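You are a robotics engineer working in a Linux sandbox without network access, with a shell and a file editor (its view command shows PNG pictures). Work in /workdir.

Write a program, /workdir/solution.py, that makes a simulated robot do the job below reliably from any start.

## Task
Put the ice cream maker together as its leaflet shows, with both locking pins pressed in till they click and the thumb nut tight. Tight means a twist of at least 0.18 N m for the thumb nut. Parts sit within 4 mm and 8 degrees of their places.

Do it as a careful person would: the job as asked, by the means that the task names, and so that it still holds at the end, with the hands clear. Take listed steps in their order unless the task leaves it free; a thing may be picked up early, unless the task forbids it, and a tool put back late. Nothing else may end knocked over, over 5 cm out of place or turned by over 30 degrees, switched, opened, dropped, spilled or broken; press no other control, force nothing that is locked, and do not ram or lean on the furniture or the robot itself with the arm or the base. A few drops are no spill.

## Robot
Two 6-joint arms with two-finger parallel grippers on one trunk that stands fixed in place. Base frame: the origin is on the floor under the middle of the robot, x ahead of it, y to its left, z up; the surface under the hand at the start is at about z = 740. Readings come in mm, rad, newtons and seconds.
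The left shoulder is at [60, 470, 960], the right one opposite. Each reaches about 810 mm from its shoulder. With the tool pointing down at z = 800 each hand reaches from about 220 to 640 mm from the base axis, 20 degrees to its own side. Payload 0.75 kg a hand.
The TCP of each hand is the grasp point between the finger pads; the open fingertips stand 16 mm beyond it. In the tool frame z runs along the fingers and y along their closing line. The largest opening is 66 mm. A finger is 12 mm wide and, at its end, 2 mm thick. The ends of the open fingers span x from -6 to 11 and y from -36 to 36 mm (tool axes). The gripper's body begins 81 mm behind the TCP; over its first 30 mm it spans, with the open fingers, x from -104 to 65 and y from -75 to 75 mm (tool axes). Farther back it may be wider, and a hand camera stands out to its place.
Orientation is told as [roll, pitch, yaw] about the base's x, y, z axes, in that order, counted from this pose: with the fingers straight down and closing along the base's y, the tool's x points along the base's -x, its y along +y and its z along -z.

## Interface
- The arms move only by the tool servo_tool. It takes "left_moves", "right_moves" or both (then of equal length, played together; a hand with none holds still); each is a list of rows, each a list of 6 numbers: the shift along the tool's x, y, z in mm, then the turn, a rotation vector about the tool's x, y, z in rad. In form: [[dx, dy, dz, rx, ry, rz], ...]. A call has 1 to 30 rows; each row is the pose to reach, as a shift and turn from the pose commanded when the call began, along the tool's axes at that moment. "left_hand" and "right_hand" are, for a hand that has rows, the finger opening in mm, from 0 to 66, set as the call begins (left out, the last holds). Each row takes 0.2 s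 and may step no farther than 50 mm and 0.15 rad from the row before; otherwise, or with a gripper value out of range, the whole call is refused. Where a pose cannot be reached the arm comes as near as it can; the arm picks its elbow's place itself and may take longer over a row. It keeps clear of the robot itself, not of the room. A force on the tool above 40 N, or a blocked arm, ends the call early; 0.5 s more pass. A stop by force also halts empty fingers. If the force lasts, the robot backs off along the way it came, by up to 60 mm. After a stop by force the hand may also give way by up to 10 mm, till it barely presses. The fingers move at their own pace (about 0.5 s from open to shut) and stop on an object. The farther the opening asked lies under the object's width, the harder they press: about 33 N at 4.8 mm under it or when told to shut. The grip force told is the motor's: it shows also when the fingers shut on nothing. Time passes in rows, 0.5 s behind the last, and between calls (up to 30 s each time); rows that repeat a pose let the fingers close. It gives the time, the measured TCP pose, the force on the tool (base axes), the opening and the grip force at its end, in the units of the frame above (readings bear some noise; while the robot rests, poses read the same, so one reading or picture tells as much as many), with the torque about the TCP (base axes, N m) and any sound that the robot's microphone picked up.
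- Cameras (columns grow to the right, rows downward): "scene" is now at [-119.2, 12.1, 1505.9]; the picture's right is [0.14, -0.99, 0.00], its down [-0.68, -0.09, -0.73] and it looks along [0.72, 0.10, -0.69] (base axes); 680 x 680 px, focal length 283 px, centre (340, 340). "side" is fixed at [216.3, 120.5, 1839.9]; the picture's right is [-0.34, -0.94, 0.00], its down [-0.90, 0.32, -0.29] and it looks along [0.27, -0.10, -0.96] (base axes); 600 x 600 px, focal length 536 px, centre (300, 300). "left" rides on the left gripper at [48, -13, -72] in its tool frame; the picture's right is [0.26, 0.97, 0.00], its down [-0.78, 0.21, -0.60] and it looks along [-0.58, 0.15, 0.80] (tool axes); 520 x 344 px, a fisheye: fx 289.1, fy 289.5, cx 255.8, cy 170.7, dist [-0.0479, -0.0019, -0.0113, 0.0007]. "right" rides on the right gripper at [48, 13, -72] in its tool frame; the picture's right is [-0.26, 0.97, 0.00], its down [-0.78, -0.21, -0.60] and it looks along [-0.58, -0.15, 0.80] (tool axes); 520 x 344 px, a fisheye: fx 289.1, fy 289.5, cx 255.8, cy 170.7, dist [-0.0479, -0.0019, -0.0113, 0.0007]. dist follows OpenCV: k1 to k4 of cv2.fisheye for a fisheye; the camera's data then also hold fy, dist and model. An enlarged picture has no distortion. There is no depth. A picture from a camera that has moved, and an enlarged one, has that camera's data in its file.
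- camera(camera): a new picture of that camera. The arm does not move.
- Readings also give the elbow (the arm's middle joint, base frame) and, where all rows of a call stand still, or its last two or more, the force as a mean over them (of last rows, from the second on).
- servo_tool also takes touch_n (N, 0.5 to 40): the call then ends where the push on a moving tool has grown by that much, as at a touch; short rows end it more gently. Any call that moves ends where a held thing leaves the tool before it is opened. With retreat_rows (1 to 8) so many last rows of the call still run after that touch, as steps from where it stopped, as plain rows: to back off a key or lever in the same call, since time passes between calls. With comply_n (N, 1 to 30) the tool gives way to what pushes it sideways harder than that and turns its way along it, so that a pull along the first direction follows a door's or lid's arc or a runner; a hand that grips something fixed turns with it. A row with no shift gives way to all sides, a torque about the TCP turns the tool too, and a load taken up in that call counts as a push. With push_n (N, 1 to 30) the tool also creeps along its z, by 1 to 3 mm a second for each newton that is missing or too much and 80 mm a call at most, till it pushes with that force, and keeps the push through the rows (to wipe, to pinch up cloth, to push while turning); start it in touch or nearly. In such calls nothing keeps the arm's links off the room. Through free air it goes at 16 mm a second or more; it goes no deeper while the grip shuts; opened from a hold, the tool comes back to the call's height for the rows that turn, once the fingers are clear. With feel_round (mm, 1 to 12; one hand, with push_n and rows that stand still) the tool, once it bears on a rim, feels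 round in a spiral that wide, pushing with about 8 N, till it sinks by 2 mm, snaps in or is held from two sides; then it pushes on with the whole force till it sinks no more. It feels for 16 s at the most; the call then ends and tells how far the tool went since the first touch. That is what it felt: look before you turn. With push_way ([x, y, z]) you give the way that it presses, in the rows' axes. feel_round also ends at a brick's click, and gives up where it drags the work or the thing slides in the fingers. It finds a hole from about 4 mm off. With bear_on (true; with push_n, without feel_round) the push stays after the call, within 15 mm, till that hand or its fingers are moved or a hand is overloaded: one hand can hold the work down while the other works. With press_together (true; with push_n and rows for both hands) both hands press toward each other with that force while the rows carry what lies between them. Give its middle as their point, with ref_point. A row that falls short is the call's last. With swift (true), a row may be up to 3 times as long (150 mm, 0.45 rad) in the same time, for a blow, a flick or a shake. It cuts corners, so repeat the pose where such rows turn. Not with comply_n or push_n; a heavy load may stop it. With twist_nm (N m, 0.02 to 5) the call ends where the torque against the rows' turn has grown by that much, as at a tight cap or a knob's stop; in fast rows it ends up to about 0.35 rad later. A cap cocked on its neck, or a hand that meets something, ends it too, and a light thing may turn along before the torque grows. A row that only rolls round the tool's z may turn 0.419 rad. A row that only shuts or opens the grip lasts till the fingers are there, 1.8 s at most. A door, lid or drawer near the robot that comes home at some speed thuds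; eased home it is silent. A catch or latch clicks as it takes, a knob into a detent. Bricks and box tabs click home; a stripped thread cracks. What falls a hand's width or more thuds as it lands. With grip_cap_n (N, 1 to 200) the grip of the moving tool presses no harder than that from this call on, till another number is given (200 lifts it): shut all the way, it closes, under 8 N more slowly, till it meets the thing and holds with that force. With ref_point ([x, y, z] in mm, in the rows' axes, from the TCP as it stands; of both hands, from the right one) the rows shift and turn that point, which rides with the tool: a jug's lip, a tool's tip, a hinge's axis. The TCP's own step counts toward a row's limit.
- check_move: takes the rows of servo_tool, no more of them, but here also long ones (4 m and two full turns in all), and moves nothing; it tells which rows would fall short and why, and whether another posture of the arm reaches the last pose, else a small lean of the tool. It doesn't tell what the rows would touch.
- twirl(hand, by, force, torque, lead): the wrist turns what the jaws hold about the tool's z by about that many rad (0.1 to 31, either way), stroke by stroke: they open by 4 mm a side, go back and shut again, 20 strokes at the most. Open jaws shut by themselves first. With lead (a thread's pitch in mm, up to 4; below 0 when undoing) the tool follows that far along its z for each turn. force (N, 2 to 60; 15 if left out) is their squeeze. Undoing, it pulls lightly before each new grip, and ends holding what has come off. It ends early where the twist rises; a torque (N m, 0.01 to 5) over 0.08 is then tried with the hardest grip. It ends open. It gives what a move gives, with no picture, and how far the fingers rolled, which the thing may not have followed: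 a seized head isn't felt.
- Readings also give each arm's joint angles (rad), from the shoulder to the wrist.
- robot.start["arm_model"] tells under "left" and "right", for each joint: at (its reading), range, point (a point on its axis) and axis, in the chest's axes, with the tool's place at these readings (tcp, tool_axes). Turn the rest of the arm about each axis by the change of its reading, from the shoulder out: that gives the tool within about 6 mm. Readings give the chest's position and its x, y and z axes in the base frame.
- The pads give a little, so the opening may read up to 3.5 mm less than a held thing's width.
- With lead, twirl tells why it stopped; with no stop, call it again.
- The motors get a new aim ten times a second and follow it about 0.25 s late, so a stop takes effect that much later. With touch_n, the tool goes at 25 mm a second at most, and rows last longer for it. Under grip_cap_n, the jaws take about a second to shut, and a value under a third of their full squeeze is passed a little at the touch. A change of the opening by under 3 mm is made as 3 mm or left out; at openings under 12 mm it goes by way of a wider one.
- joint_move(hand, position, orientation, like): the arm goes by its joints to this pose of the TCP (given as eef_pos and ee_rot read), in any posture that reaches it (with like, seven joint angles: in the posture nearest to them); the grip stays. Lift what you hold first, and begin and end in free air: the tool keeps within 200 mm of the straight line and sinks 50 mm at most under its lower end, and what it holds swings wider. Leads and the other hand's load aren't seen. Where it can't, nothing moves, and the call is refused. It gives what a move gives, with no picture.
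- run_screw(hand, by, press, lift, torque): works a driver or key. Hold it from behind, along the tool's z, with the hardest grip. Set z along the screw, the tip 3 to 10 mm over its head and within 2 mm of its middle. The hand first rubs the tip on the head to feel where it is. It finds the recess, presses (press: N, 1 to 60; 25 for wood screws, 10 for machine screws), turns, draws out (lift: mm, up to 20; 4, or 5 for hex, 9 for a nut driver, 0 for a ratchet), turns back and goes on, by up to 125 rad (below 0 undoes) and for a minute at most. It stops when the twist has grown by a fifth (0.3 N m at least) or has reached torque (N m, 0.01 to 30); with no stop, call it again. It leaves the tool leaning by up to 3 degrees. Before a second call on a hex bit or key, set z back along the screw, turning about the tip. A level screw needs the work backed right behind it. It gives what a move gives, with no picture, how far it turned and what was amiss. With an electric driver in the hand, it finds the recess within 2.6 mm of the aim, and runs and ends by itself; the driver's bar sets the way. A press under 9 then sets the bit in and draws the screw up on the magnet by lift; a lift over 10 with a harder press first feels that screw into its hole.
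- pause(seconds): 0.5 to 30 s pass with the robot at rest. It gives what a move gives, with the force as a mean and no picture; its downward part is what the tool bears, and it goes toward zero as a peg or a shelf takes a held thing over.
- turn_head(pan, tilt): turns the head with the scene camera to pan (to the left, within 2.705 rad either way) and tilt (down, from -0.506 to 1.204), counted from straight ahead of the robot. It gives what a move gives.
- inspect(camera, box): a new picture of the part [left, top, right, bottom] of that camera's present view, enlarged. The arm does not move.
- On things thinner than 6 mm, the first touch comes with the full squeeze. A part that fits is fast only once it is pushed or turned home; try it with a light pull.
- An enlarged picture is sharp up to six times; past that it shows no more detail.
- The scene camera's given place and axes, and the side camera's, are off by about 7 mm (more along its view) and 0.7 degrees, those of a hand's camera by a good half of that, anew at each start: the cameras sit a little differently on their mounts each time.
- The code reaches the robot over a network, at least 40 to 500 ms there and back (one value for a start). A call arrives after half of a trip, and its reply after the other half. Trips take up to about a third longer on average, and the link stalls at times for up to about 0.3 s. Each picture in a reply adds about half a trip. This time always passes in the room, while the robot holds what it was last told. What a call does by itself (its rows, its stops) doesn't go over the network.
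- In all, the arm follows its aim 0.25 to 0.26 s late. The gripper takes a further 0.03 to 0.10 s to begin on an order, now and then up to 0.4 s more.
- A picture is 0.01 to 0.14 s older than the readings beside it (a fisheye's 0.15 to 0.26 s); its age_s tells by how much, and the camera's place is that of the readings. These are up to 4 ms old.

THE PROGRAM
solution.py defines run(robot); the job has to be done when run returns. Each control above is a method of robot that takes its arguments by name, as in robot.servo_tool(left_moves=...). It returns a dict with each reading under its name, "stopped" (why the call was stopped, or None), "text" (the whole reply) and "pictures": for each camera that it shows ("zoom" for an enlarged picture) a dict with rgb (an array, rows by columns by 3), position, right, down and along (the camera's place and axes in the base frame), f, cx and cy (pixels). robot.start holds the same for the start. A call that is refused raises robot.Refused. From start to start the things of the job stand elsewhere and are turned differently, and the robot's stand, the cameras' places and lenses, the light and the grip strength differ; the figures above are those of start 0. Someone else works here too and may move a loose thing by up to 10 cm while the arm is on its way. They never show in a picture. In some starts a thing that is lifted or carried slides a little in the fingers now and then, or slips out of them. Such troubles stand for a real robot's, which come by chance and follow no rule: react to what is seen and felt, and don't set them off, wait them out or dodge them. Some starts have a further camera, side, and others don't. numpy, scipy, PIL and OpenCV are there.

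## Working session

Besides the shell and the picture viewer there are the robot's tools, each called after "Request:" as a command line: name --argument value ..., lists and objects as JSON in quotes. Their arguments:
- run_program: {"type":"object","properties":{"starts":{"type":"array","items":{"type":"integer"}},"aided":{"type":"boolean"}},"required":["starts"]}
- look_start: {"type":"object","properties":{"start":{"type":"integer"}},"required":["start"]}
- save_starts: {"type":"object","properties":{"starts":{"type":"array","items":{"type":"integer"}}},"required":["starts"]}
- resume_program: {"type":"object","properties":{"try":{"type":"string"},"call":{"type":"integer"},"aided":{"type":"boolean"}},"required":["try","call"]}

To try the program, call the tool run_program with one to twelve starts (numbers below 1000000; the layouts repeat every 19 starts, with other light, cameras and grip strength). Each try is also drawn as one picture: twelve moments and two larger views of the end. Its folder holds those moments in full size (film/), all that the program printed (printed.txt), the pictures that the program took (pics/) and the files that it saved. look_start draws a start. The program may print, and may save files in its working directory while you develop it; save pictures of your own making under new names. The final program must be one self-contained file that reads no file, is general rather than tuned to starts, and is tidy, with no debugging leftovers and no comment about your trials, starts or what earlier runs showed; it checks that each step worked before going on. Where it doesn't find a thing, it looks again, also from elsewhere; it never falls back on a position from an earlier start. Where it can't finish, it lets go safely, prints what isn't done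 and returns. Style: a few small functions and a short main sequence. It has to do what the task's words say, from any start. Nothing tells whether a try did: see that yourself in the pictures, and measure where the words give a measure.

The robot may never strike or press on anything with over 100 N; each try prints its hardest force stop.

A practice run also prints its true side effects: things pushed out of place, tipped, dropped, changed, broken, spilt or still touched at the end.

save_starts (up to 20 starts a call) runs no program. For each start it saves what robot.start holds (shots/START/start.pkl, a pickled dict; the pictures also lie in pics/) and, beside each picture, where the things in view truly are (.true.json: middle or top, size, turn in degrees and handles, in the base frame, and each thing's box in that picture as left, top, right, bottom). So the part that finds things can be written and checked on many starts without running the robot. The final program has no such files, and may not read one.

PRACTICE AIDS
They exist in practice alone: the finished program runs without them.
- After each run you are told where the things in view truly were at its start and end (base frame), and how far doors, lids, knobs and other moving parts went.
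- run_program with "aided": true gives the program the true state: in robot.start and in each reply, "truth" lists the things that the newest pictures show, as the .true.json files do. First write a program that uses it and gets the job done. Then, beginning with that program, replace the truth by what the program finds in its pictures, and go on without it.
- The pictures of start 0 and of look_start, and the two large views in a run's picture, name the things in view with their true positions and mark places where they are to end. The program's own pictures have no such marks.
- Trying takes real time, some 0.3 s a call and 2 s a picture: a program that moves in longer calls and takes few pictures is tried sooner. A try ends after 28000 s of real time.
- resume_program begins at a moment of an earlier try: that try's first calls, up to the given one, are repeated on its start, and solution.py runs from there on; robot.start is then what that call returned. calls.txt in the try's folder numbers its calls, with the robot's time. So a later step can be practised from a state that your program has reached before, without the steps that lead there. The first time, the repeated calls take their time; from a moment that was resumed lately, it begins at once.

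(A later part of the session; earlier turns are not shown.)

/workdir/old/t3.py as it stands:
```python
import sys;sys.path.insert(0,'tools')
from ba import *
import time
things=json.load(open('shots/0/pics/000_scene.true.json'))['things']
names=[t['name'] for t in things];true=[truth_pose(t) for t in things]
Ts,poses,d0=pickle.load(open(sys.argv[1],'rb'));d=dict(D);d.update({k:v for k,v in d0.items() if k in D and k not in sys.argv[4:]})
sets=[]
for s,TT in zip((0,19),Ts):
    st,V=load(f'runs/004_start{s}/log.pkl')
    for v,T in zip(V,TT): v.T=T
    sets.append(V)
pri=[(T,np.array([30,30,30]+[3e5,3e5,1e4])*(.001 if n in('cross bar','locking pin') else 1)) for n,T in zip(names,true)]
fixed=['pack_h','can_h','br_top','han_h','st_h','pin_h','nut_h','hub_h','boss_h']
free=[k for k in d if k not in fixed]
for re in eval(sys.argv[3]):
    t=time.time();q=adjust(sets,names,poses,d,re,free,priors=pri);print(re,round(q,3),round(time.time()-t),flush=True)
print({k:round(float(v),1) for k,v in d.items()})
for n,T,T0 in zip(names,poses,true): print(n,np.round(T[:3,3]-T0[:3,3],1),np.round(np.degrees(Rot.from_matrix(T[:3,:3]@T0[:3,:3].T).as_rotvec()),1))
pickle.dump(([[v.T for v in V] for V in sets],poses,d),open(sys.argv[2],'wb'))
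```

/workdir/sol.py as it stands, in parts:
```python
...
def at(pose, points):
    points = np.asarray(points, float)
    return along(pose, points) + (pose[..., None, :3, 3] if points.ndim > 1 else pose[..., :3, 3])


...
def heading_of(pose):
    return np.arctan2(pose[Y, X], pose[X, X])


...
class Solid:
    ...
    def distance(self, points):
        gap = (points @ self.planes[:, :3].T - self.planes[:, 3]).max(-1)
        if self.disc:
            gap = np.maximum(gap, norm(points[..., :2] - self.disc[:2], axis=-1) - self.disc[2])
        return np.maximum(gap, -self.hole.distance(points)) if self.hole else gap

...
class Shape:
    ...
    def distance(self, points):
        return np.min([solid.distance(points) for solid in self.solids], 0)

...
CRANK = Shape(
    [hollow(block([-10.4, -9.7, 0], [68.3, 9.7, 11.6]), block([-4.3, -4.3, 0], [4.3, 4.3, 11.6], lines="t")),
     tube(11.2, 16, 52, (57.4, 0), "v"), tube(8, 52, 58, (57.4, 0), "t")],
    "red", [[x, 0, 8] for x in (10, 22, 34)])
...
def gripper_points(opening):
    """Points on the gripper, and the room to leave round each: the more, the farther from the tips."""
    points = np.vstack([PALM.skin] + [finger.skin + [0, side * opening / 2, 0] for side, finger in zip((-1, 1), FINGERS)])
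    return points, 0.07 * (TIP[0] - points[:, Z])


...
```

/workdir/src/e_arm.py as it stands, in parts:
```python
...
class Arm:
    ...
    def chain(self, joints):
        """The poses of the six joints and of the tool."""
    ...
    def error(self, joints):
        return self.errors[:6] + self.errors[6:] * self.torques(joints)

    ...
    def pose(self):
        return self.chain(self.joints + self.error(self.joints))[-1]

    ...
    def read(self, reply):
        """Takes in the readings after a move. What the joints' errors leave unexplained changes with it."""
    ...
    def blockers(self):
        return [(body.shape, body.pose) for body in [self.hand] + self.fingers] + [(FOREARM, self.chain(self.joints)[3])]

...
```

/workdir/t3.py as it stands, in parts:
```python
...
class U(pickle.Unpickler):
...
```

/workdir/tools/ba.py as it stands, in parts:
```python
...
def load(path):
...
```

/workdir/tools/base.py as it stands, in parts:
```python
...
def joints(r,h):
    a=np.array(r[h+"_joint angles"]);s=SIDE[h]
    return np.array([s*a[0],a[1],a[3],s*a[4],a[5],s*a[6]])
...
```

```bash
cd /workdir && cat tools/dev.py e1.py e2.py t3.py t5.py tools/build.py; ls runs; cat tools/replay.py
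```

```text
# ---- development hooks
import pickle as _pk, time as _time, io as _io, os as _os, traceback as _tb
np.set_printoptions(precision=2,suppress=True,linewidth=200)
_LOG=open('log.txt','w');_N={'call':0,'pic':0,'clock':0};_REC=[];_TR=[]
def note(*a,show=False):
    s=' '.join('%.2f'%x if isinstance(x,(float,np.floating)) else str(x) for x in a)
    _LOG.write('[%d %.0f] %s\n'%(_N['call'],_N['clock'],s));_LOG.flush()
    if show: print(s)
def d6(T): return log(T)*[1,1,1,57.3,57.3,57.3]
class Spy:
    def __init__(s,r): s.r=r;s.start=r.start;s.Refused=r.Refused;s.truth=r.start.get('truth')
    def __getattr__(s,k):
        def f(**kw):
            r=getattr(s.r,k)(**kw);_N['call']+=1;_N['clock']=r.get('clock',_N['clock'])
            if 'truth' in r: s.truth=r['truth']
            if k=='inspect': _N['pic']+=1
            q=dict(r);q['pictures']={n:{**p,'rgb':cv2.imencode('.png',p['rgb'])[1]} for n,p in r.get('pictures',{}).items()};_REC.append((k,kw,q))
            if r.get('stopped') or k not in('servo_tool','inspect','joint_move') or any(w in r['text'] for w in('heard',)):
                note('TEXT',k,[l for l in r['text'].split('\n') if not l.startswith(('left_','right_','chest','head','clock','truth'))][:6])
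            return r
        return f
_track=Bench.track
def _t(self,view,body,*a):
    p0=inv(view.pose)@body.pose;q=_track(self,view,body,*a)
    if q is not None:
        p=inv(view.pose)@body.pose;c=shift(*body.shape.middle)
        note('  pic',view.n,view.camera.name,'f%d'%view.focus,body.name,float(q),d6(inv(p0@c)@p@c).round(1))
        B=[(x.shape,inv(view.pose)@x.pose) for x in self.parts if x is not body]+[b for b in view.blockers if b[0] is not body.shape]
        E=view.visible_edges(body.shape,p,B,400);_TR.append((view.n,view.camera.name,_SN[body.shape],q,p,[(_SN[a],c) for a,c in B]))
        for u in view.pixels(outline(E,p)[0])[0] if len(E) else []: cv2.circle(view.im,tuple(int(x) for x in u*8),7,(0,255,0) if q>GOOD_FIT else (255,0,255),-1,cv2.LINE_AA,3)
    cv2.imwrite('v%03d.jpg'%view.n,view.im[...,::-1],[1,90]);return q
Bench.track=_t
_look=Bench.look
def _l(self,*a,**k):
    v=_look(self,*a,**k);v.n=_N['pic'];v.im=v.rgb.copy();return v
Bench.look=_l
_move=Arm.move
def _m(self,path,*a,**k):
    r=_move(self,path,*a,**k);T=self.chain(path[-1])[-1];H=self.chain(self.joints)[-1]
    note('  move',self.name,len(path),self.hand.pose[:3,3].round(),'err',(H-T)[:3,3].round(1),'w',self.opening);return r
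Arm.move=_m
_grip=Arm.grip
def _g(self,o):
    r=_grip(self,o);note('grip',self.name,o,self.opening,r[self.name+'_grip_force'],r[self.name+'_ft_force']);return r
Arm.grip=_g
_detect=detect
def detect(views,shape,known):
    t=_time.time();p,s=_detect(views,shape,known);note('detect',NAMES[shape],len(views),float(s),at(p,shape.middle).round(),'tilt',round(np.degrees(np.arccos(min(1,p[2,2])))),'%.1fs'%(_time.time()-t));return p,s
_plan=Plan.__init__
def _pl(s,bench,arm,part,goals,rise,*a):
    t=_time.time();_plan(s,bench,arm,part,goals,rise,*a);g=s.grasp
    note('plan',arm.name,part.name,part.pose[:3,3].round(),'cost',float(s.cost),'w',g.width,g.opening,'pitch',round(np.degrees(np.arccos(-g.pose[2,2]))),'q',arm.solve(part.pose@g.pose).round(1),arm.solve(s.goal@g.pose).round(1),'%.1fs'%(_time.time()-t))
Plan.__init__=_pl
_roll=Arm.roll
def _r(s,a):
    r=_roll(s,a);note('  roll',float(a),float(r),s.joints[5],s.opening);return r
Arm.roll=_r
def _wrap(cls,name,post):
    f=getattr(cls,name)
    def g(self,*a,**k):
        try: r=f(self,*a,**k)
        except Trouble as t: note('TROUBLE in',name,t);raise
        post(self,r,a);return r
    setattr(cls,name,g)
def _off(s): return d6(inv(s.base.pose@s.seat)@s.part.pose).round(1)
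_wrap(Insertion,'look',lambda s,r,a:note('LOOK',s.part.name,_off(s),'base',d6(inv(s.bench.parts[0].pose)@s.base.pose if s.base.parent else s.base.pose).round(1),'hand',d6(inv(DOWN)@s.part.local).round(1) if s.arm.load else ''))
_wrap(Insertion,'aim',lambda s,r,a:note('AIM',s.part.name,a,_off(s)))
_wrap(Insertion,'sink',lambda s,r,a:note('SINK',s.part.name,a,r,_off(s)))
_wrap(Insertion,'settle',lambda s,r,a:note('SEATED',s.part.name,_off(s)))
_TI=Trouble.__init__
def _ti(s,*a): note('Trouble:',*a);_TI(s,*a)
Trouble.__init__=_ti
_SH={k:v for k,v in list(globals().items()) if isinstance(v,Shape)};_SH.update(F0=FINGERS[0],F1=FINGERS[1])
_SN={v:k for k,v in _SH.items()}
class _P(_pk.Pickler):
    def persistent_id(s,o):
        if isinstance(o,Spy): return 'robot'
        if isinstance(o,Shape): return [k for k,v in _SH.items() if v is o][0]
        if isinstance(o,type) and globals().get(o.__name__) is o: return 'class '+o.__name__
def checkpoint(name,state):
    with open('ck_%s.pkl'%name,'wb') as f: _P(f,2).dump(state)
    note('CHECKPOINT',name,'call',_N['call']+_N.get('base',0))
def restore(path,robot):
    class U(_pk.Unpickler):
        def persistent_load(s,k): return robot if k=='robot' else globals()[k[6:]] if k.startswith('class ') else _SH[k]
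    robot.start=_pk.load(open(_os.path.dirname(path)+'/rec.pkl','rb'))[0]
    tag='CHECKPOINT '+_os.path.basename(path)[3:-4]+' ';_N['base']=int([l for l in open(_os.path.dirname(path)+'/log.txt') if tag in l][0].split()[-1])
    return U(open(path,'rb')).load()
def txt(r): return [l[:400] for l in r['text'].split('\n') if not l.startswith(('left','right_','right j','chest','head','truth','clock'))]
def tru(robot,name): return [(t['centre'],t['yaw'],t['tilt']) for t in robot.truth or [] if t['name']==name]
def one(b,shape): return [p for p in b.parts if p.shape is shape][0]
def guarded(main):
    def run(robot):
        robot=Spy(robot);t=_time.time()
        try: main(robot)
        except Exception: note(_tb.format_exc()[-500:],show=True)
        note('calls',_N['call'],'pics',_N['pic'],'clock',_N['clock'],'real %.0f'%(_time.time()-t),show=True)
        _pk.dump((robot.start,_REC),open('rec.pkl','wb'));_pk.dump(_TR,open('tracks.pkl','wb'))
    return run
_undone=undone;_draw=draw_near;_recover=recover;_put=put_aside
def draw_near(b):
    n=sum(p.parent is not None for p in b.parts)+len(b.locked);checkpoint('%d_%d'%(n,_N['call']+_N.get('base',0)),b);_draw(b)
def recover(b):
    print('  at call',_N['call']+_N.get('base',0));checkpoint('trouble_%d'%(_N['call']+_N.get('base',0)),b);_recover(b)
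def put_aside(b,arm,g): note('PUT ASIDE',arm.load.name,show=True);_put(b,arm,g)
def go_on(bench,most=6):
    for _ in range(most):
        try: return assemble(bench)
        except Trouble as trouble:
            print("Trying again:", trouble);recover(bench)
    print("Not fitted:", ", ".join(undone(bench)))
def resume(name,robot):
    b=restore('/workdir/runs/'+name,robot)
    for k,v in dict(locked=[],missed=[],last_seen={}).items(): b.__dict__.setdefault(k,v)
    return b
@guarded
def run(robot):
    go_on(Bench(robot))
@guarded
def run(robot):
    b=resume('014_start41/ck_bar.pkl',robot);go_on(b,3)
import sys,pickle,os,json
sys.path[:0]=['/workdir']
from sol import *
np.set_printoptions(precision=2,suppress=True,linewidth=200)
import sol
class U(pickle.Unpickler):
    def persistent_load(s,k): return None if k=='robot' else getattr(sol,k[6:]) if k.startswith('class ') else {'F0':FINGERS[0],'F1':FINGERS[1]}.get(k) or getattr(sol,k)
if __name__=='__main__':
  b=U(open('runs/015_start41/ck_pin.pkl','rb')).load()
  for p in b.parts: print(p.name,p.pose[:3,3],np.degrees(np.arctan2(p.pose[1,0],p.pose[0,0])))
  st,rec=pickle.load(open('runs/018_start41/rec.pkl','rb'))
  print([(k,v) for r in rec for k,v in r[2].items() if 'snap' in str(v) and k!='text'])
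  for s in range(19):
    T=json.load(open('shots/%d/pics/000_scene.true.json'%s))['things']
    print(s,[(t['centre'][:2],t['yaw']) for t in T if t['name'] in('ice cream tub','hand crank','dasher')])
from t3 import *
import time
for r in('014_start41','014_start42'):
  b=U(open('runs/%s/ck_bar.pkl'%r,'rb')).load();b.locked=[];b.missed=[];b.last_seen={}
  holes=vacant(b,PIN,ENDS@shift(HOLE_X,0,SEAT-15));arm=b.arms[0];tray=b.loose(PACK_TRAY)[0]
  for p in b.loose(PIN):
    print(r,(inv(tray.pose)@p.pose@shift(z=21))[:3,3],p.pose[:3,2])
    t=time.time()
    for h in holes:
        d=Plan(b,arm,p,b.tub.pose@h@ROUND,50);print(' direct',d.cost,d.grasp.width,d.grasp.opening,(b.tub.pose@h)[:2,3],time.time()-t)
    S=spare_places(b,arm,p);a=Plan(b,arm,p,S,40,GRASPS[PIN]+PIN_PICKS);print(' aside',a.cost,a.grasp.width,a.grasp.opening,(inv(tray.pose)@a.goal@shift(z=21))[:3,3],a.hand_at(0)[:3,2],time.time()-t)
    old=p.local;p.local=a.goal
    for h in holes:
        d=Plan(b,arm,p,b.tub.pose@h@ROUND,50);print('   then',d.cost,d.grasp.opening,d.hand_at(0)[:3,2],(d.goal@d.grasp.pose)[:3,2])
    p.local=old
import glob,sys
src=''.join(open(f).read() for f in sorted(glob.glob('/workdir/src/[a-z]_*.py')))
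open('/workdir/sol.py','w').write(src)
extra=''.join('\n\n'+open(f).read() for f in sys.argv[1:])
open('/workdir/solution.py','w').write(src+extra)
002_start0
003_start0
004_start0
004_start19
005_start0
006_start20
006_start22
006_start23
006_start27
006_start28
006_start29
006_start30
006_start32
006_start33
006_start34
006_start35
006_start36
007_start0
007_start22
008_start0
008_start22
009_start22
010_start22
011_start22
012_start22
013_start22
014_start38
014_start41
014_start42
014_start46
015_start41
016_start41
017_start41
018_start41
019_start41
020_start41
021_start41
022_start41
023_start41
024_start41
025_start41
026_start41
import sys,os,pickle,cv2,shutil
run=os.path.abspath(sys.argv[1]);src=open('/workdir/solution.py').read()
st,rec=pickle.load(open(run+'/rec.pkl','rb'))
shutil.rmtree('/tmp/rp',ignore_errors=True);os.makedirs('/tmp/rp');os.chdir('/tmp/rp')
class R:
    start=st;i=0
    class Refused(Exception):pass
    def __getattr__(s,k):
        def f(**kw):
            while s.i<len(rec) and rec[s.i][0]!=k and rec[s.i][0]=='inspect': s.i+=1
            if s.i>=len(rec) or rec[s.i][0]!=k: raise SystemExit('diverged at %d: %s'%(s.i,k))
            r=dict(rec[s.i][2]);s.i+=1
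            r['pictures']={n:{**p,'rgb':cv2.imdecode(p['rgb'],1)} for n,p in r['pictures'].items()};return r
        return f
G={'__name__':'solution'};exec(compile(src,'solution.py','exec'),G);
if len(sys.argv)>2:
    import numpy as np
    T=G['Bench'].track;OUT=[]
    def t(self,view,body,*a):
        q=T(self,view,body,*a);inv=np.linalg.inv;sh=body.shape
        if q and q>.55:
            p=inv(view.pose)@body.pose
            bl=[(x.shape,inv(view.pose)@x.pose) for x in self.parts if x is not body]+[b for b in view.blockers if b[0] is not sh]
            groups=[(i,j,r) for i,s_ in enumerate(sh.solids) for j,r in enumerate(s_.edges)]
            E=view.visible_edges(sh,p,bl,3000)
            if len(E):
                key={r.tobytes():(i,j) for i,j,R_ in groups for r in R_};gid=[key[r.tobytes()] for r in E]
                pts,tan,_=G['outline'](E,p);n=G['unit'](view.directions(pts,tan))[:,::-1]*[-1,1]
                reach=float(np.clip(1.0*view.focus/np.median(pts[:,2]),2,6))
                off,w=view.nearest_edges(view.pixels(pts)[0],n,reach)
                pull=np.c_[n,-(n*pts[:,:2]).sum(1)/pts[:,2]]*view.focus/pts[:,2:]@p[:3,:3]
                OUT.append(([k for k,v in G['_SH'].items() if v is sh][0],view.camera.name,np.array(gid),E,pull,off,w,G['at'](inv(p),pts)))
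        return q
    G['Bench'].track=t
try: G['run'](R())
finally:
    if len(sys.argv)>2: pickle.dump(OUT,open(sys.argv[2],'wb'))
```

```bash
cd /workdir && ls runs/026_start41 && grep -n "CHECKPOINT" runs/026_start41/log.txt && awk '/CHECKPOINT 13_555/{f=1} f' runs/026_start41/log.txt | cut -c1-220 | head -150
```

```text
calls.txt
ck_10_359.pkl
ck_10_427.pkl
ck_10_467.pkl
ck_12_524.pkl
ck_13_555.pkl
ck_8_303.pkl
ck_trouble_418.pkl
ck_trouble_458.pkl
ck_trouble_708.pkl
film
film.png
log.txt
pics
printed.txt
rec.pkl
solution.py
tracks.pkl
v001.jpg
v002.jpg
v003.jpg
v004.jpg
v005.jpg
v006.jpg
v007.jpg
v008.jpg
v009.jpg
v010.jpg
v011.jpg
v012.jpg
v013.jpg
v014.jpg
v015.jpg
v016.jpg
v017.jpg
v018.jpg
v019.jpg
v020.jpg
v021.jpg
v022.jpg
v023.jpg
v024.jpg
v025.jpg
v026.jpg
v027.jpg
v028.jpg
v029.jpg
v030.jpg
v031.jpg
v032.jpg
v033.jpg
v034.jpg
v035.jpg
v036.jpg
v037.jpg
v038.jpg
v039.jpg
v040.jpg
v041.jpg
v042.jpg
v043.jpg
v044.jpg
v045.jpg
v046.jpg
v047.jpg
v048.jpg
v049.jpg
v050.jpg
v051.jpg
v052.jpg
v053.jpg
v054.jpg
v055.jpg
v056.jpg
v057.jpg
v058.jpg
v059.jpg
v060.jpg
v061.jpg
v062.jpg
v063.jpg
v064.jpg
v065.jpg
v066.jpg
v067.jpg
v068.jpg
v069.jpg
v070.jpg
v071.jpg
v072.jpg
v073.jpg
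v074.jpg
v075.jpg
v076.jpg
1:[0 0] CHECKPOINT 8_303 call 303
79:[56 756] CHECKPOINT 10_359 call 359
164:[115 890] CHECKPOINT trouble_418 call 418
171:[124 908] CHECKPOINT 10_427 call 427
220:[155 973] CHECKPOINT trouble_458 call 458
227:[164 989] CHECKPOINT 10_467 call 467
299:[221 1099] CHECKPOINT 12_524 call 524
351:[252 1154] CHECKPOINT 13_555 call 555
541:[405 1550] CHECKPOINT trouble_708 call 708
[252 1154] CHECKPOINT 13_555 call 555
[252 1154] plan left thumb nut [437. 255. 746.] cost 1.11 w 26.40 40.40 pitch 8 q [-0.5  0.6  1.7  0.1  0.8 -2. ] [-1.1  0.6  1.1 -0.   1.3  0.2] 0.4s
[254 1166]   move right 30 [ 297. -561. 1085.] err [-2.1 -0.2  4.6] w 29.20
[255 1170]   move left 15 [437. 254. 814.] err [-0.3  0.8 -3.3] w 39.40
[256 1170]   pic 60 left f603 tray 0.82 [ 0.4 -0.4 -0.   0.1 -0.1 -0.1]
[256 1170]   pic 60 left f603 thumb nut 0.66 [0.8 0.6 0.9 0.9 0.1 0. ]
[257 1173]   move left 2 [436. 254. 789.] err [-1.3 -0.6 -1.1] w 39.40
[258 1173]   pic 61 left f759 tray 0.97 [ 0.3 -0.1  0.2 -0.   0.   0. ]
[258 1173]   pic 61 left f759 thumb nut 0.64 [ 0.3  0.2  0.6  0.6 -0.7  0.2]
[259 1176]   move left 3 [437. 257. 766.] err [-0.8  1.1 -2.5] w 39.40
[260 1178]   move left 1 [437. 255. 767.] err [-0.8 -0.2 -1.6] w 39.40
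[261 1180] grip left 0 26.20 32.90 [2.5, -2.1, -0.5]
[262 1182]   move left 5 [437. 256. 814.] err [-0.6 -0.2 -1.6] w 26.20
[263 1189]   move left 26 [308. -11. 998.] err [-0.9 -0.3 -0.6] w 26.20
[265 1189]   pic 62 left f461 tub 0.80 [ 0.6 -0.1 -1.3  0.  -0.1 -0.3]
[265 1189]   pic 62 left f461 dasher 0.76 [ 0.7 -0.2 -0.7  0.1  0.2  1.6]
[265 1189]   pic 62 left f461 thumb nut 0.63 [ 0.7 -0.8  0.4 -1.   2.9  0. ]
[265 1189]   pic 63 scene f1607 tub 0.79 [-0.4 -0.2  0.   0.  -0.   0.2]
[265 1189] LOOK thumb nut [ 1.2  1.9 61.9 -1.1  2.6 -1.5] base [ 2.2  0.1 17.6 -0.6 -0.7 91.7] hand [  -3.7    0.3  -19.    -7.7    4.1 -157.2]
[266 1194]   move left 6 [311.  -9. 952.] err [-0.3  1.6 -1. ] w 26.20
[268 1194]   pic 64 left f462 tub 0.78 [-0.4 -0.3 -0.1 -0.1 -0.  -0. ]
[268 1194]   pic 64 left f462 thumb nut 0.64 [-0.   0.   0.   0.1  0.1  0. ]
[268 1194]   pic 65 scene f1621 tub 0.77 [0.2 0.2 0.  0.  0.  0. ]
[268 1194] LOOK thumb nut [ 1.8 -0.3 15.   0.1 -0.3 -0.1] base [ 2.2  0.1 17.7 -0.6 -0.7 91.7] hand [  -3.7    0.2  -19.    -7.5    4.  -157.2]
[269 1198]   move left 1 [312. -11. 952.] err [ 0.5 -0.3  0.5] w 26.20
[270 1199]   move left 1 [312. -11. 951.] err [ 0.9  0.1 -1. ] w 26.20
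[271 1201]   move left 1 [312. -10. 949.] err [ 0.9  0.9 -3.1] w 26.20
[272 1202]   move left 1 [312. -12. 952.] err [ 0.4 -1.1  0.2] w 26.20
[273 1204]   move left 1 [311. -11. 951.] err [-0.5  0.1 -0.8] w 26.20
[273 1204] AIM thumb nut (14, 0.5) [ 0.4  0.3 13.1  0.  -0.1 -0.1]
[274 1206]   move left 1 [312. -12. 950.] err [ 1.  -1.1  1.9] w 26.20
[275 1207]   move left 1 [312. -12. 949.] err [ 1.  -1.5  4.4] w 26.20
[276 1209]   move left 1 [312. -12. 949.] err [ 0.7 -1.8  7. ] w 26.20
[276 1209] SINK thumb nut (6.5,) False [-2.1  0.7 11.1  0.3  1.   0.1]
[277 1210]   move left 1 [311. -10. 954.] err [-0.3  0.8  0.7] w 26.20
[279 1210]   pic 66 left f462 tub 0.73 [-0.1  0.  -0.  -0.  -0.  -0. ]
[279 1210]   pic 66 left f462 thumb nut 0.51 [ 0.1 -0.1 -0.1  0.1  0.2  0. ]
[279 1210]   pic 67 scene f1607 tub 0.76 [ 0.1 -0.   0.   0.   0.   0. ]
[279 1210] LOOK thumb nut [ 1.5  0.8 16.3  0.1  0.  -0. ] base [ 2.2  0.1 17.7 -0.6 -0.7 91.7] hand [  -3.8    0.3  -19.1   -7.2    4.  -157.2]
[280 1214]   move left 1 [312. -11. 954.] err [ 0.8 -0.2  1.9] w 26.20
[281 1215]   move left 1 [311. -10. 952.] err [0.1 1.1 0.1] w 26.20
[282 1217]   move left 1 [311. -11. 952.] err [-0.4  0.   0.5] w 26.20
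[282 1217] AIM thumb nut (14, 0.5) [ 0.3  0.3 14.5  0.2  0.   0. ]
[283 1218]   move left 1 [312. -11. 950.] err [ 1.1 -0.3  0.4] w 26.20
[284 1220]   move left 1 [312. -12. 948.] err [ 0.8 -1.   1.7] w 26.00
[285 1222]   move left 1 [312. -11. 945.] err [0.6 0.2 1.2] w 25.80
[286 1223]   move left 1 [313. -11. 944.] err [1.5 0.3 3.5] w 25.70
[286 1223] SINK thumb nut (6.5,) True [-0.9 -1.4  6.   0.   0.4  0.1]
[287 1225]   move left 1 [313. -11. 944.] err [1.4 0.3 3. ] w 25.70
[288 1226]   move left 1 [313. -12. 944.] err [ 1.3 -0.7  6.1] w 25.70
[288 1226] SINK thumb nut (-4, 4) False [-1.6 -0.5  6.   0.   0.7  0.1]
[289 1228]   move left 1 [312. -12. 944.] err [-0.2 -0.1 -0. ] w 35.70
[290 1230]   move left 5 [312.  -6. 987.] err [ 0.8  0.1 -6.8] w 35.70
[292 1230]   pic 68 left f598 tub 0.69 [-0.7  1.5  0.3  0.   0.1 -0.1]
[292 1230]   pic 68 left f598 thumb nut 0.62 [ 2.2  0.3  0.1 -0.3 -2.4  0.3]
[292 1230]   pic 69 scene f1607 tub 0.80 [ 0.5 -0.9  0.   0.   0.   0.1]
[292 1230]   pic 69 scene f1607 thumb nut 0.64 [-0.2  0.5 -0.4 -0.2  0.4  0. ]
[292 1230] LOOK thumb nut [ 0.3  0.1  5.6 -0.4 -1.2  0.3] base [ 2.1  0.2 17.7 -0.6 -0.7 91.8] hand 
[292 1230] SEATED thumb nut [ 0.3  0.1  5.6 -0.4 -1.2  0.3]
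[292 1230] plan right crank [312.  -8. 907.] cost 0.42 w 22.40 38.40 pitch 80 q [ 1.6  0.6  1.8 -1.6  1.4  2.4] [ 1.6  0.6  1.8 -1.6  1.4  2.4] 0.1s
[294 1240]   move left 27 [ 296.  560. 1085.] err [-2.8 -0.5  4.5] w 35.70
[296 1249]   move right 30 [192. -26. 937.] err [-1.4  2.7 -1.4] w 38.20
[297 1249]   pic 70 right f778 tub 0.54 [-0.9 -0.3 -0.9  0.1  0.  -0. ]
[297 1249]   pic 70 right f778 crank 0.65 [-1.9 -1.3  0.8  0.8  0.8 -2.1]
[298 1252]   move right 3 [221. -22. 934.] err [ 0.5 -1.6 -2.8] w 38.20
[299 1252]   pic 71 right f786 crank 0.73 [ 0.5  0.2  0.1  0.7 -0.3 -0.2]
[300 1256]   move right 3 [242. -18. 935.] err [-0.3 -0.6 -1.9] w 38.20
[301 1257]   move right 1 [242. -18. 936.] err [-0.3 -0.3 -0.5] w 38.20
[302 1259] grip right 24.40 24.30 0.00 [0.3, -1.8, 0.6]
[304 1266]   move left 28 [308.  -9. 986.] err [-1.2  0.1 -2.5] w 35.70
[306 1266]   pic 72 left f513 tub 0.82 [ 0.8  1.2 -0.1  0.1 -0.  -0.2]
[306 1266]   pic 72 left f513 thumb nut 0.60 [-1.1 -0.  -0.5  0.4  0.3  0. ]
[306 1266]   pic 73 scene f1621 tub 0.77 [-0.3 -0.1  0.   0.   0.   0.1]
[306 1266]   pic 73 scene f1621 thumb nut 0.64 [ 0.3  0.2 -0.3 -0.1  0.1 -0. ]
[306 1266] LOOK thumb nut [-0.4  0.3  4.7  0.1 -0.7 30.6] base [ 2.3  0.2 17.8 -0.6 -0.7 90. ] hand 
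[307 1271]   move left 4 [311.  -8. 952.] err [ 0.6  0.4 -6. ] w 35.70
[308 1273]   move left 2 [311.  -9. 937.] err [ 0.2 -0.1 -5.2] w 35.70
[309 1274]   move left 1 [310.  -8. 937.] err [-0.5  1.  -4.8] w 35.70
[310 1276] grip left 0 25.80 33.10 [-1.7, 4.8, 0.5]
[311 1280]   roll 1.80 0.03 -0.81 25.80
[312 1284]   roll 1.80 0.06 0.99 25.80
[313 1288]   roll 1.60 0.08 2.59 25.80
[314 1289] grip left 35 34.90 0.20 [5.9, -13.4, 1.9]
[317 1303]   move left 1 [311.  -9. 936.] err [ 0.4  0.1 -4.3] w 34.90
[318 1305] grip left 0 26.20 33.00 [1.6, -3.0, -0.4]
[319 1309]   roll 1.80 0.04 -0.81 26.20
[320 1314]   roll 1.80 0.07 0.99 26.20
[321 1317]   roll 1.60 0.10 2.60 26.20
[322 1319] grip left 35 35.00 0.10 [-0.4, 0.7, -3.3]
[325 1332]   move left 1 [311.  -9. 937.] err [ 0.4 -0.4 -1.7] w 35.00
[326 1334] grip left 0 26.20 32.90 [2.3, -3.6, 0.2]
[327 1338]   roll 1.80 0.09 -0.80 26.20
[328 1342]   roll 1.80 0.08 1.00 26.00
[329 1346]   roll 1.60 0.10 2.59 26.20
[330 1348] grip left 35 35.00 0.00 [3.4, -8.2, 1.2]
[333 1361]   move left 1 [311. -10. 936.] err [-0.1 -0.9 -1.9] w 35.00
[334 1363] grip left 0 25.30 33.40 [-6.8, 14.1, -2.0]
[335 1367]   roll 1.80 0.05 -0.80 25.30
[336 1369] TEXT servo_tool ["left joints allow a turn about the tool's z of: [3.491, -2.618]", 'stopped in row 5 (left hand): the torque grew by the amount asked; the commanded pose is now the measured one']
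[336 1369]   roll 1.80 -0.06 -0.43 25.20
[337 1370] TEXT servo_tool ["left joints allow a turn about the tool's z of: [3.316, -2.618]", 'stopped in row 3 (left hand): the torque grew by the amount asked; the commanded pose is now the measured one']
[337 1370]   roll 1.80 -0.05 -0.34 25.20
[338 1371] TEXT servo_tool ["left joints allow a turn about the tool's z of: [3.316, -2.793]", 'stopped in row 3 (left hand): the torque grew by the amount asked; the commanded pose is now the measured one']
[338 1371]   roll 1.80 -0.04 -0.27 25.20
[339 1372] TEXT servo_tool ["left joints allow a turn about the tool's z of: [3.142, -2.793]", 'stopped in row 3 (left hand): the torque grew by the amount asked; the commanded pose is now the measured one']
[339 1372]   roll 1.80 -0.02 -0.20 25.20
[340 1374] TEXT servo_tool ["left joints allow a turn about the tool's z of: [3.142, -2.793]", 'stopped in row 3 (left hand): the torque grew by the amount asked; the commanded pose is now the measured one']
[340 1374]   roll 1.80 -0.03 -0.14 25.20
[341 1375] TEXT servo_tool ["left joints allow a turn about the tool's z of: [3.142, -2.967]", 'stopped in row 3 (left hand): the torque grew by the amount asked; the commanded pose is now the measured one']
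[341 1375]   roll 1.80 -0.05 -0.07 25.20
[342 1376] TEXT servo_tool ["left joints allow a turn about the tool's z of: [2.967, -2.967]", 'stopped in row 3 (left hand): the torque grew by the amount asked; the commanded pose is now the measured one']
[342 1376]   roll 1.80 0.01 -0.00 25.20
[343 1377] TEXT servo_tool ["left joints allow a turn about the tool's z of: [2.967, -3.142]", 'stopped in row 3 (left hand): the torque grew by the amount asked; the commanded pose is now the measured one']
[343 1377]   roll 1.80 -0.02 0.08 24.80
[344 1378] TEXT servo_tool ["left joints allow a turn about the tool's z of: [2.793, -3.142]", 'stopped in row 3 (left hand): the torque grew by the amount asked; the commanded pose is now the measured one']
[344 1378]   roll 1.80 -0.07 0.14 24.70
[345 1380] TEXT servo_tool ["left joints allow a turn about the tool's z of: [2.793, -3.142]", 'stopped in row 3 (left hand): the torque grew by the amount asked; the commanded pose is now the measured one']
[345 1380]   roll 1.80 -0.02 0.24 22.60
[346 1387]   roll 1.80 0.16 2.03 20.70
[347 1388]   roll 0.07 0.13 2.09 20.70
[348 1390]   roll 0.49 0.14 2.59 20.70
[349 1392] grip left 35 34.70 0.00 [2.2, -1.6, 0.0]
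[352 1406]   move left 1 [311.  -6. 938.] err [-0.   2.6 -0.2] w 34.70
[353 1407] grip left 0 25.80 32.50 [1.1, -4.9, 2.0]
[354 1411]   roll 1.80 0.06 -0.81 25.80
[355 1415]   roll 1.80 0.03 0.99 25.70
[356 1419]   roll 1.60 0.09 2.59 25.70
[357 1421] grip left 35 35.50 0.10 [2.5, -3.0, 1.4]
[360 1435]   move left 1 [310.  -5. 936.] err [-1.2  3.9 -1.9] w 35.50
[361 1436] grip left 0 25.20 33.50 [-0.3, 1.0, 0.6]
[362 1440]   roll 1.80 0.03 -0.81 25.20
[363 1442] TEXT servo_tool ["left joints allow a turn about the tool's z of: [3.491, -2.618]", 'stopped in row 5 (left hand): the torque grew by the amount asked; the commanded pose is now the measured one']
[363 1442]   roll 1.80 -0.04 -0.43 25.20
[364 1446]   roll 1.80 0.09 1.35 25.20
[365 1450]   roll 1.23 0.06 2.58 25.20
[366 1452] grip left 35 35.00 0.10 [-0.2, -1.0, 0.8]
[369 1466]   move left 1 [309.  -7. 936.] err [-2.2  1.9 -2.4] w 35.00
[370 1468] grip left 0 25.30 32.90 [7.3, -12.1, 4.1]
[371 1472]   roll 1.80 0.02 -0.82 25.30
[372 1476]   roll 1.80 0.05 0.98 25.30
[373 1480]   roll 1.60 0.06 2.58 25.20
[374 1482] grip left 35 35.20 0.10 [-0.6, 0.0, -0.9]
[377 1496]   move left 1 [308.  -6. 937.] err [-2.3  2.6 -0.7] w 35.20
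[378 1498] grip left 0 25.70 33.00 [8.8, -16.1, 10.0]
[379 1502]   roll 1.80 0.11 -0.82 25.50
[380 1504] TEXT servo_tool ["left joints allow a turn about the tool's z of: [3.316, -2.618]", 'stopped in row 5 (left hand): the torque grew by the amount asked; the commanded pose is now the measured one']
[380 1504]   roll 1.80 -0.01 -0.39 25.20
[381 1509] TEXT servo_tool ["left joints allow a turn about the tool's z of: [2.443, -3.491]", 'stopped in row 9 (left hand): the torque grew by the amount asked; the commanded pose is now the measured one']
[381 1509]   roll 1.80 -0.05 0.58 25.20
[382 1510] TEXT servo_tool ["left joints allow a turn about the tool's z of: [2.269, -3.665]", 'stopped in row 3 (left hand): the torque grew by the amount asked; the commanded pose is now the measured one']
```

```bash
cd /workdir && cat e3.py; grep -h -E "roll|twist|stroke|TEXT" runs/025_start41/log.txt | cut -c1-200 | head -70; cat runs/025_start41/printed.txt | head -60
```

```text
SWEEP=Shape([tube(r,a,b,lines="") for r,a,b in((30,0,30),(43,30,50),(56,50,80),(85,80,105),(110,105,260))])
HOLDS=[Grasp(shift(57.4,0,32)@turn(Z,y*DEG)@turn(Y,p*DEG)@turn(Z,f)@DOWN@inv(PAD),22.8,5,(y/50)**2) for y in range(-50,51,10) for p in range(40,101,10) for f in circle(2)]
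_SN[SWEEP]='SWEEP';_SH['SWEEP']=SWEEP
@guarded
def run(robot):
    b,job=restore('/workdir/runs/023_start41/ck_snug.pkl',robot);tub=b.parts[0];crank=one(b,CRANK);arm=job.arm;nut=job.part;other=b.arms[1]
    def tz(r): return float(np.array(r['left_ft_torque'])@arm.hand.pose[:3,2])
    arm.grip(0);r=arm.send([arm.command+[0,0,0,0,0,1.3]])
    for k in range(26):
        r=arm.send([arm.command+[0,0,0,0,0,.1 if k<14 else .2]]*3)
        b.robot.inspect(camera='scene',box=b.window(b.scene,around(nut.pose[:3,3],60)))
        n,c=tru(robot,'thumb nut'),tru(robot,'hand crank')
        note('%.0f'%np.degrees(arm.joints[5]),'lag %.1f'%np.degrees(arm.command[5]-arm.joints[5]),tz(r),arm.opening,n and (n[0][0][2],n[0][1]),c and (c[0][0][2],c[0][1:]),r.get('heard',''),show=True)
-69 lag 0.4 -0.03 26.20 (927.0, 23.0) (935.0, (-172.0, 1)) 
-64 lag 1.0 -0.14 26.20 (927.0, 18.0) (935.0, (-172.0, 1)) 
-58 lag 1.1 -0.26 26.20 (927.0, 12.0) (935.0, (-172.0, 1)) 
-53 lag 1.5 -0.29 26.20 (927.0, 7.0) (935.0, (-173.0, 1)) 
-47 lag 1.4 -0.32 26.40 (927.0, 2.0) (935.0, (-175.0, 1)) 
-41 lag 1.3 -0.30 26.40 (927.0, 2.0) (935.0, (-175.0, 1)) 
-35 lag 0.8 -0.17 26.00 (927.0, 2.0) (935.0, (-174.0, 1)) 
-29 lag 0.5 -0.14 25.30 (927.0, 2.0) (935.0, (-174.0, 1)) 
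-24 lag 1.4 -0.29 25.20 (927.0, 0.0) (935.0, (-175.0, 1)) 
-19 lag 1.7 -0.39 25.20 (927.0, -3.0) (935.0, (-176.0, 1)) 
-13 lag 2.0 -0.42 25.30 (927.0, -6.0) (935.0, (-177.0, 1)) 
-7 lag 1.7 -0.41 25.50 (926.0, -9.0) (935.0, (-178.0, 0)) 
-2 lag 1.6 -0.39 25.80 (926.0, -11.0) (935.0, (-178.0, 0)) 
5 lag 0.7 -0.18 25.70 (926.0, -11.0) (935.0, (-178.0, 0)) 
16 lag 1.4 -0.30 24.70 (927.0, -12.0) (935.0, (-178.0, 1)) 
28 lag 0.8 -0.13 24.10 (927.0, -15.0) (935.0, (-179.0, 1)) 
39 lag 0.8 -0.19 24.10 (927.0, -26.0) (935.0, (-179.0, 1)) 
51 lag 1.0 -0.15 24.10 (927.0, -37.0) (935.0, (-179.0, 1)) 
62 lag 1.3 -0.20 24.10 (927.0, -48.0) (935.0, (-179.0, 1)) 
74 lag 0.6 -0.10 23.50 (927.0, -57.0) (935.0, (-177.0, 1)) 
85 lag 0.6 -0.12 20.60 (927.0, -55.0) (935.0, (-175.0, 2)) 
96 lag 1.4 -0.30 20.70 (927.0, -65.0) (935.0, (-175.0, 2)) 
107 lag 2.0 -0.41 20.60 (927.0, -75.0) (935.0, (-175.0, 2)) 
118 lag 2.1 -0.49 20.60 (927.0, -87.0) (935.0, (-176.0, 2)) 
130 lag 1.9 -0.45 20.90 (927.0, -98.0) (935.0, (-176.0, 2)) 
141 lag 2.2 -0.47 20.90 (927.0, -109.0) (935.0, (-176.0, 2)) 
calls 54 pics 26 clock 1185.40 real 258
```

```bash
cd /workdir && python3 tools/build.py && cat > t6.py <<'E'
from t3 import *
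b=U(open('runs/026_start41/ck_trouble_708.pkl','rb')).load()
st,rec=pickle.load(open('runs/026_start41/rec.pkl','rb'))
L,R=b.arms
b0=U(open('runs/026_start41/ck_13_555.pkl','rb')).load()
crank=[p for p in b.parts if p.shape is CRANK][0]
def setto(i):
    r=rec[i][2]
    for a in b.arms:
        if a.name+'_eef_pos' in r: a.read(r)
setto(301);setto(333)
print(crank.pose[:3,3],np.degrees(heading_of(crank.pose)),L.hand.pose[:3,3],R.hand.pose, R.opening)
q=L.joints.copy()
for j in np.arange(-2.6,2.7,0.2):
    q[5]=j;H=L.chain(q+L.error(q))[-1]@L.hand.local
    P,_=gripper_points(25.3);W=at(H,P)
    d=[CRANK.distance(at(inv(crank.pose),W)).min()]+[s.distance(at(inv(p),W)).min() for s,p in R.blockers()]
    print('%.1f'%j,np.round(d,1),'closing line %.0f'%np.degrees(np.arctan2(H[1,1],H[0,1])))
for i in range(309,352):
    r=rec[i][2]
    print(i+1,rec[i][0],r.get('left_eef_pos'),r.get('left_ft_force'),r.get('left_ft_torque'),r.get('left_gripper_width'),'|',r.get('right_eef_pos'),r.get('right_ft_force'),r.get('right_ft_torque'))
print(rec[335][1])
E
python3 t6.py
```

```text
[312.77  -8.81 908.83] -172.68611239287748 [310.69  -8.86 937.56] [[ -0.04  -0.12   0.99 241.49]
 [ -0.03   0.99   0.12 -17.51]
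 [ -1.    -0.02  -0.05 936.81]
 [  0.     0.     0.     1.  ]] 24.5
-2.6 [  0.6  62.   22.7  22.7 155.3] closing line 178
-2.4 [ -0.1  62.   22.2  22.2 153.8] closing line 167
-2.2 [ -0.1  64.5  22.2  22.2 155.4] closing line 155
-2.0 [ -0.   68.3  22.8  22.8 160. ] closing line 144
-1.8 [  0.3  65.1  24.1  24.1 159.3] closing line 132
-1.6 [  1.6  64.8  28.5  27.5 157.6] closing line 121
-1.4 [  2.2  67.5  31.5  31.2 158.9] closing line 109
-1.2 [  2.8  72.9  35.7  35.7 163.1] closing line 98
-1.0 [  1.8  68.1  30.8  31.6 163.4] closing line 86
-0.8 [  1.7  65.   28.   29.4 159.1] closing line 75
-0.6 [  0.6  64.9  24.5  24.6 157.6] closing line 63
-0.4 [  0.3  67.7  22.5  22.5 159.1] closing line 52
-0.2 [  0.2  64.8  22.2  22.2 160.5] closing line 40
0.0 [  0.2  62.2  22.3  22.3 155.6] closing line 29
0.2 [  0.5  61.8  23.   23.  153.8] closing line 18
0.4 [  2.   63.2  24.6  24.6 155.1] closing line 6
0.6 [  1.6  58.5  22.9  22.9 152.7] closing line -5
0.8 [  0.7  56.5  22.7  22.7 149.2] closing line -17
1.0 [ -0.1  57.8  23.1  23.1 149. ] closing line -28
1.2 [ -0.   49.7  24.7  24.7 142.9] closing line -40
1.4 [ -0.   47.7  27.7  27.7 132.4] closing line -51
1.6 [  0.   43.1  31.2  30.6 125.9] closing line -63
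1.8 [  1.4  42.7  34.5  33.8 123.5] closing line -74
2.0 [  2.5  44.3  36.8  37.  125.4] closing line -86
2.2 [  0.7  42.3  31.4  32.6 123.9] closing line -97
2.4 [  0.3  44.6  28.9  29.7 124.2] closing line -108
2.6 [  0.2  51.1  26.2  26.2 128.8] closing line -120
310 servo_tool [317.5, -0.9, 935.1] [-1.7, 4.8, 0.5] [0.18, -0.01, 0.04] 25.8 | [239.1, -16.7, 919.5] [-0.1, -0.8, 0.4] [0.02, 0.07, 0.1]
311 servo_tool [318.5, -2.0, 936.1] [3.7, -7.3, 0.4] [0.23, 0.01, 0.04] 25.8 | [239.0, -16.6, 919.5] [0.8, 0.1, -0.1] [0.03, 0.01, 0.05]
312 servo_tool [317.2, -2.9, 936.5] [5.5, -9.6, 0.7] [0.2, 0.16, 0.07] 25.8 | [239.0, -16.6, 919.7] [0.4, 0.0, 0.0] [0.04, 0.02, 0.08]
313 servo_tool [316.9, -3.0, 936.3] [2.7, -9.5, -0.3] [0.19, 0.02, 0.08] 25.8 | [238.9, -16.5, 919.7] [-0.4, -0.1, 0.2] [0.0, -0.03, -0.01]
314 servo_tool [317.3, -2.7, 936.2] [5.9, -13.4, 1.9] [0.23, 0.04, 0.05] 34.9 | [238.9, -16.5, 919.7] [-0.1, 0.2, 0.1] [0.07, 0.03, 0.02]
315 servo_tool [317.3, -1.2, 936.7] [-5.0, 8.4, -4.7] [-0.2, -0.18, -0.02] 34.9 | [238.9, -16.6, 919.6] [-0.4, -0.3, 0.6] [0.0, -0.01, 0.04]
316 servo_tool [317.5, -2.1, 937.3] [-1.2, 1.5, -2.2] [-0.07, -0.14, -0.02] 34.9 | [239.0, -16.7, 919.6] [0.0, -0.6, 0.9] [0.03, 0.01, 0.03]
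317 servo_tool [317.7, -1.8, 933.3] [-1.5, 5.0, -5.2] [-0.21, -0.2, 0.0] 34.9 | [239.0, -16.7, 919.6] [-0.4, 0.2, 0.3] [0.01, 0.02, 0.05]
318 servo_tool [317.3, -1.8, 933.7] [1.6, -3.0, -0.4] [0.18, -0.03, 0.03] 26.2 | [239.0, -16.7, 919.6] [-0.7, 0.1, 0.2] [0.01, -0.04, 0.01]
319 servo_tool [317.4, -2.3, 934.4] [1.5, -3.8, -0.4] [0.13, 0.22, 0.05] 26.2 | [238.7, -16.5, 919.6] [0.0, -0.4, -0.3] [0.0, 0.0, 0.04]
320 servo_tool [317.6, -2.6, 935.9] [2.8, -7.1, -0.4] [0.21, 0.03, 0.08] 26.2 | [238.4, -16.1, 920.1] [0.2, 0.6, 0.8] [0.05, -0.08, 0.1]
321 servo_tool [317.2, -2.5, 935.4] [1.4, -2.4, -2.4] [-0.04, -0.11, 0.1] 26.2 | [238.4, -16.2, 920.0] [0.1, 0.3, -0.3] [0.0, -0.07, 0.01]
322 servo_tool [317.2, -2.6, 935.7] [-0.4, 0.7, -3.3] [-0.2, -0.21, -0.05] 35.0 | [238.5, -16.2, 920.0] [-0.2, 0.8, -0.2] [0.04, -0.08, 0.06]
323 servo_tool [317.0, -2.1, 936.4] [-3.4, 7.2, -3.3] [-0.21, -0.16, -0.01] 35.0 | [238.6, -16.4, 919.9] [0.2, 0.1, 0.8] [0.01, -0.05, 0.05]
324 servo_tool [317.3, -2.5, 936.1] [-2.1, 4.2, -2.8] [-0.2, -0.15, -0.04] 35.0 | [238.6, -16.5, 919.9] [-0.5, 0.6, -0.3] [0.02, -0.03, 0.07]
325 servo_tool [317.7, -2.3, 934.9] [-1.0, 2.1, -1.7] [-0.18, -0.24, 0.04] 35.0 | [238.7, -16.5, 919.8] [-0.3, 0.2, -0.6] [0.04, -0.04, 0.02]
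326 servo_tool [317.8, -2.3, 935.1] [2.3, -3.6, 0.2] [0.05, -0.07, 0.03] 26.2 | [238.7, -16.5, 919.8] [0.2, -0.3, -0.1] [0.04, -0.03, 0.03]
327 servo_tool [317.3, -2.4, 936.1] [-6.2, 10.1, -0.5] [-0.33, -0.2, 0.08] 26.2 | [238.6, -16.5, 919.8] [0.3, 0.6, 0.4] [-0.02, -0.05, 0.0]
328 servo_tool [317.2, -2.8, 936.2] [5.6, -9.5, 0.3] [0.3, 0.07, 0.09] 26.0 | [238.6, -16.5, 919.8] [-1.1, 0.7, -1.0] [0.0, -0.03, 0.05]
329 servo_tool [317.5, -2.8, 936.4] [6.1, -12.6, 1.8] [0.38, 0.08, 0.11] 26.2 | [238.7, -16.5, 919.8] [0.8, -0.6, -0.5] [0.02, -0.05, 0.0]
330 servo_tool [317.6, -2.7, 936.4] [3.4, -8.2, 1.2] [0.25, 0.06, 0.01] 35.0 | [238.7, -16.5, 919.8] [0.6, -0.5, 0.2] [0.03, 0.0, 0.03]
331 servo_tool [318.3, -3.1, 937.5] [4.6, -7.9, 2.8] [0.27, 0.12, 0.0] 35.0 | [238.7, -16.6, 919.7] [0.3, 0.3, 0.2] [-0.01, -0.03, 0.03]
332 servo_tool [318.1, -3.0, 937.7] [3.7, -8.1, 2.5] [0.31, 0.11, -0.02] 35.0 | [238.8, -16.8, 919.8] [-0.2, 0.1, 0.8] [0.01, -0.05, 0.03]
333 servo_tool [317.2, -2.8, 933.7] [2.0, -5.3, 0.0] [0.12, -0.05, 0.02] 35.0 | [238.8, -16.8, 919.8] [-0.4, -0.4, 0.2] [0.0, -0.01, 0.05]
334 servo_tool [317.3, -1.8, 935.0] [-6.8, 14.1, -2.0] [-0.3, -0.19, 0.02] 25.3 | [238.8, -16.8, 919.8] [0.0, -0.2, 0.0] [0.01, 0.01, 0.02]
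335 servo_tool [317.2, -2.3, 936.0] [-6.2, 10.1, -6.0] [-0.17, -0.15, 0.04] 25.3 | [238.7, -16.7, 919.9] [0.4, 0.5, 0.7] [0.02, -0.04, 0.04]
336 servo_tool [316.0, -3.1, 936.5] [-2.6, 4.8, -3.6] [-0.05, -0.13, -0.06] 25.2 | [238.8, -15.7, 920.4] [0.6, -2.1, 0.9] [0.06, 0.08, 0.2]
337 servo_tool [315.8, -2.8, 936.4] [-0.6, 1.4, -0.4] [0.18, 0.07, -0.04] 25.2 | [238.6, -15.4, 920.6] [0.6, -4.9, -0.1] [-0.01, 0.08, 0.21]
338 servo_tool [315.7, -2.4, 935.5] [-2.2, 5.1, -2.4] [-0.05, -0.04, -0.04] 25.2 | [238.1, -15.1, 920.9] [0.1, -4.2, 0.7] [0.03, 0.08, 0.22]
339 servo_tool [315.6, -2.0, 934.9] [-0.9, 2.7, -1.7] [-0.03, 0.01, -0.02] 25.2 | [237.9, -14.8, 921.1] [-0.2, -2.4, -0.9] [-0.02, 0.11, 0.19]
340 servo_tool [315.4, -1.2, 934.6] [-1.0, 2.3, -0.5] [-0.09, -0.08, -0.03] 25.2 | [237.7, -14.7, 921.1] [1.2, -5.4, 1.3] [0.04, 0.13, 0.24]
341 servo_tool [315.3, -0.6, 934.0] [-0.5, 0.0, 0.2] [-0.08, -0.1, -0.05] 25.2 | [237.2, -14.5, 921.2] [-0.1, -3.9, 0.9] [0.03, 0.13, 0.25]
342 servo_tool [315.1, 0.2, 933.9] [-1.8, 2.6, -0.4] [-0.14, -0.1, 0.0] 25.2 | [237.1, -13.9, 921.8] [1.1, -2.4, 0.4] [0.0, 0.08, 0.22]
343 servo_tool [315.5, 0.6, 933.8] [-0.2, 3.2, -0.8] [-0.2, -0.18, -0.03] 24.8 | [236.7, -13.6, 922.0] [1.8, -4.8, 0.4] [0.03, 0.09, 0.19]
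344 servo_tool [315.5, 1.6, 933.6] [-0.3, 2.9, 0.9] [-0.16, -0.03, -0.07] 24.7 | [236.4, -13.2, 922.1] [-0.1, -3.8, 0.8] [-0.02, 0.09, 0.2]
345 servo_tool [316.1, 3.4, 933.7] [-0.7, 2.0, 2.0] [-0.23, -0.06, -0.03] 22.6 | [236.4, -13.0, 922.3] [0.7, -3.4, 0.0] [0.04, 0.09, 0.26]
346 servo_tool [325.3, 2.5, 934.5] [2.1, 2.5, -5.0] [-0.38, -0.26, 0.14] 20.7 | [236.3, -12.8, 922.7] [0.3, -1.1, 0.0] [0.03, 0.0, 0.15]
347 servo_tool [325.1, 2.3, 934.5] [11.8, -16.2, 3.3] [0.07, 0.04, 0.13] 20.7 | [236.3, -12.8, 922.8] [0.5, -1.5, 0.5] [0.01, 0.01, 0.15]
348 servo_tool [322.1, 0.1, 934.5] [7.6, -11.9, -0.9] [0.19, -0.14, 0.14] 20.7 | [236.3, -12.8, 922.8] [-0.8, -1.3, -0.2] [0.01, 0.04, 0.06]
349 servo_tool [318.4, 1.5, 934.4] [2.2, -1.6, 0.0] [-0.23, -0.24, 0.01] 34.7 | [236.3, -12.8, 922.8] [0.5, -0.7, -0.4] [-0.01, 0.02, 0.13]
350 servo_tool [315.6, 2.8, 933.2] [-0.8, 0.5, 0.6] [0.23, 0.04, -0.02] 34.7 | [236.4, -12.9, 922.9] [0.3, -0.9, 0.2] [0.04, -0.01, 0.09]
351 servo_tool [316.2, 2.0, 933.2] [1.6, -2.1, 0.5] [0.07, 0.09, -0.02] 34.7 | [236.5, -12.9, 922.8] [0.4, 0.9, 0.6] [0.02, 0.02, 0.1]
352 servo_tool [317.3, 0.7, 935.4] [5.3, -9.5, 4.0] [-0.09, 0.06, -0.02] 34.7 | [236.5, -12.9, 922.8] [-0.4, -0.3, -0.3] [0.03, 0.0, 0.07]
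{'left_moves': [[0.0, 0.0, 0.0, 0.0, 0.0, 0.12], [0.0, 0.0, 0.0, 0.0, 0.0, 0.24], [0.0, 0.0, 0.0, 0.0, 0.0, 0.36], [0.0, 0.0, 0.0, 0.0, 0.0, 0.48], [0.0, 0.0, 0.0, 0.0, 0.0, 0.6], [0.0, 0.0, 0.0, 0.0, 0.0, 0.72], [0.0, 0.0, 0.0, 0.0, 0.0, 0.84], [0.0, 0.0, 0.0, 0.0, 0.0, 0.96], [0.0, 0.0, 0.0, 0.0, 0.0, 1.08], [0.0, 0.0, 0.0, 0.0, 0.0, 1.2000000000000002], [0.0, 0.0, 0.0, 0.0, 0.0, 1.3199999999999998], [0.0, 0.0, 0.0, 0.0, 0.0, 1.44], [0.0, 0.0, 0.0, 0.0, 0.0, 1.56], [0.0, 0.0, 0.0, 0.0, 0.0, 1.6800000000000002], [0.0, 0.0, 0.0, 0.0, 0.0, 1.7999999999999998], [0.0, 0.0, 0.0, 0.0, 0.0, 1.8], [0.0, 0.0, 0.0, 0.0, 0.0, 1.8]], 'twist_nm': 0.15}
```

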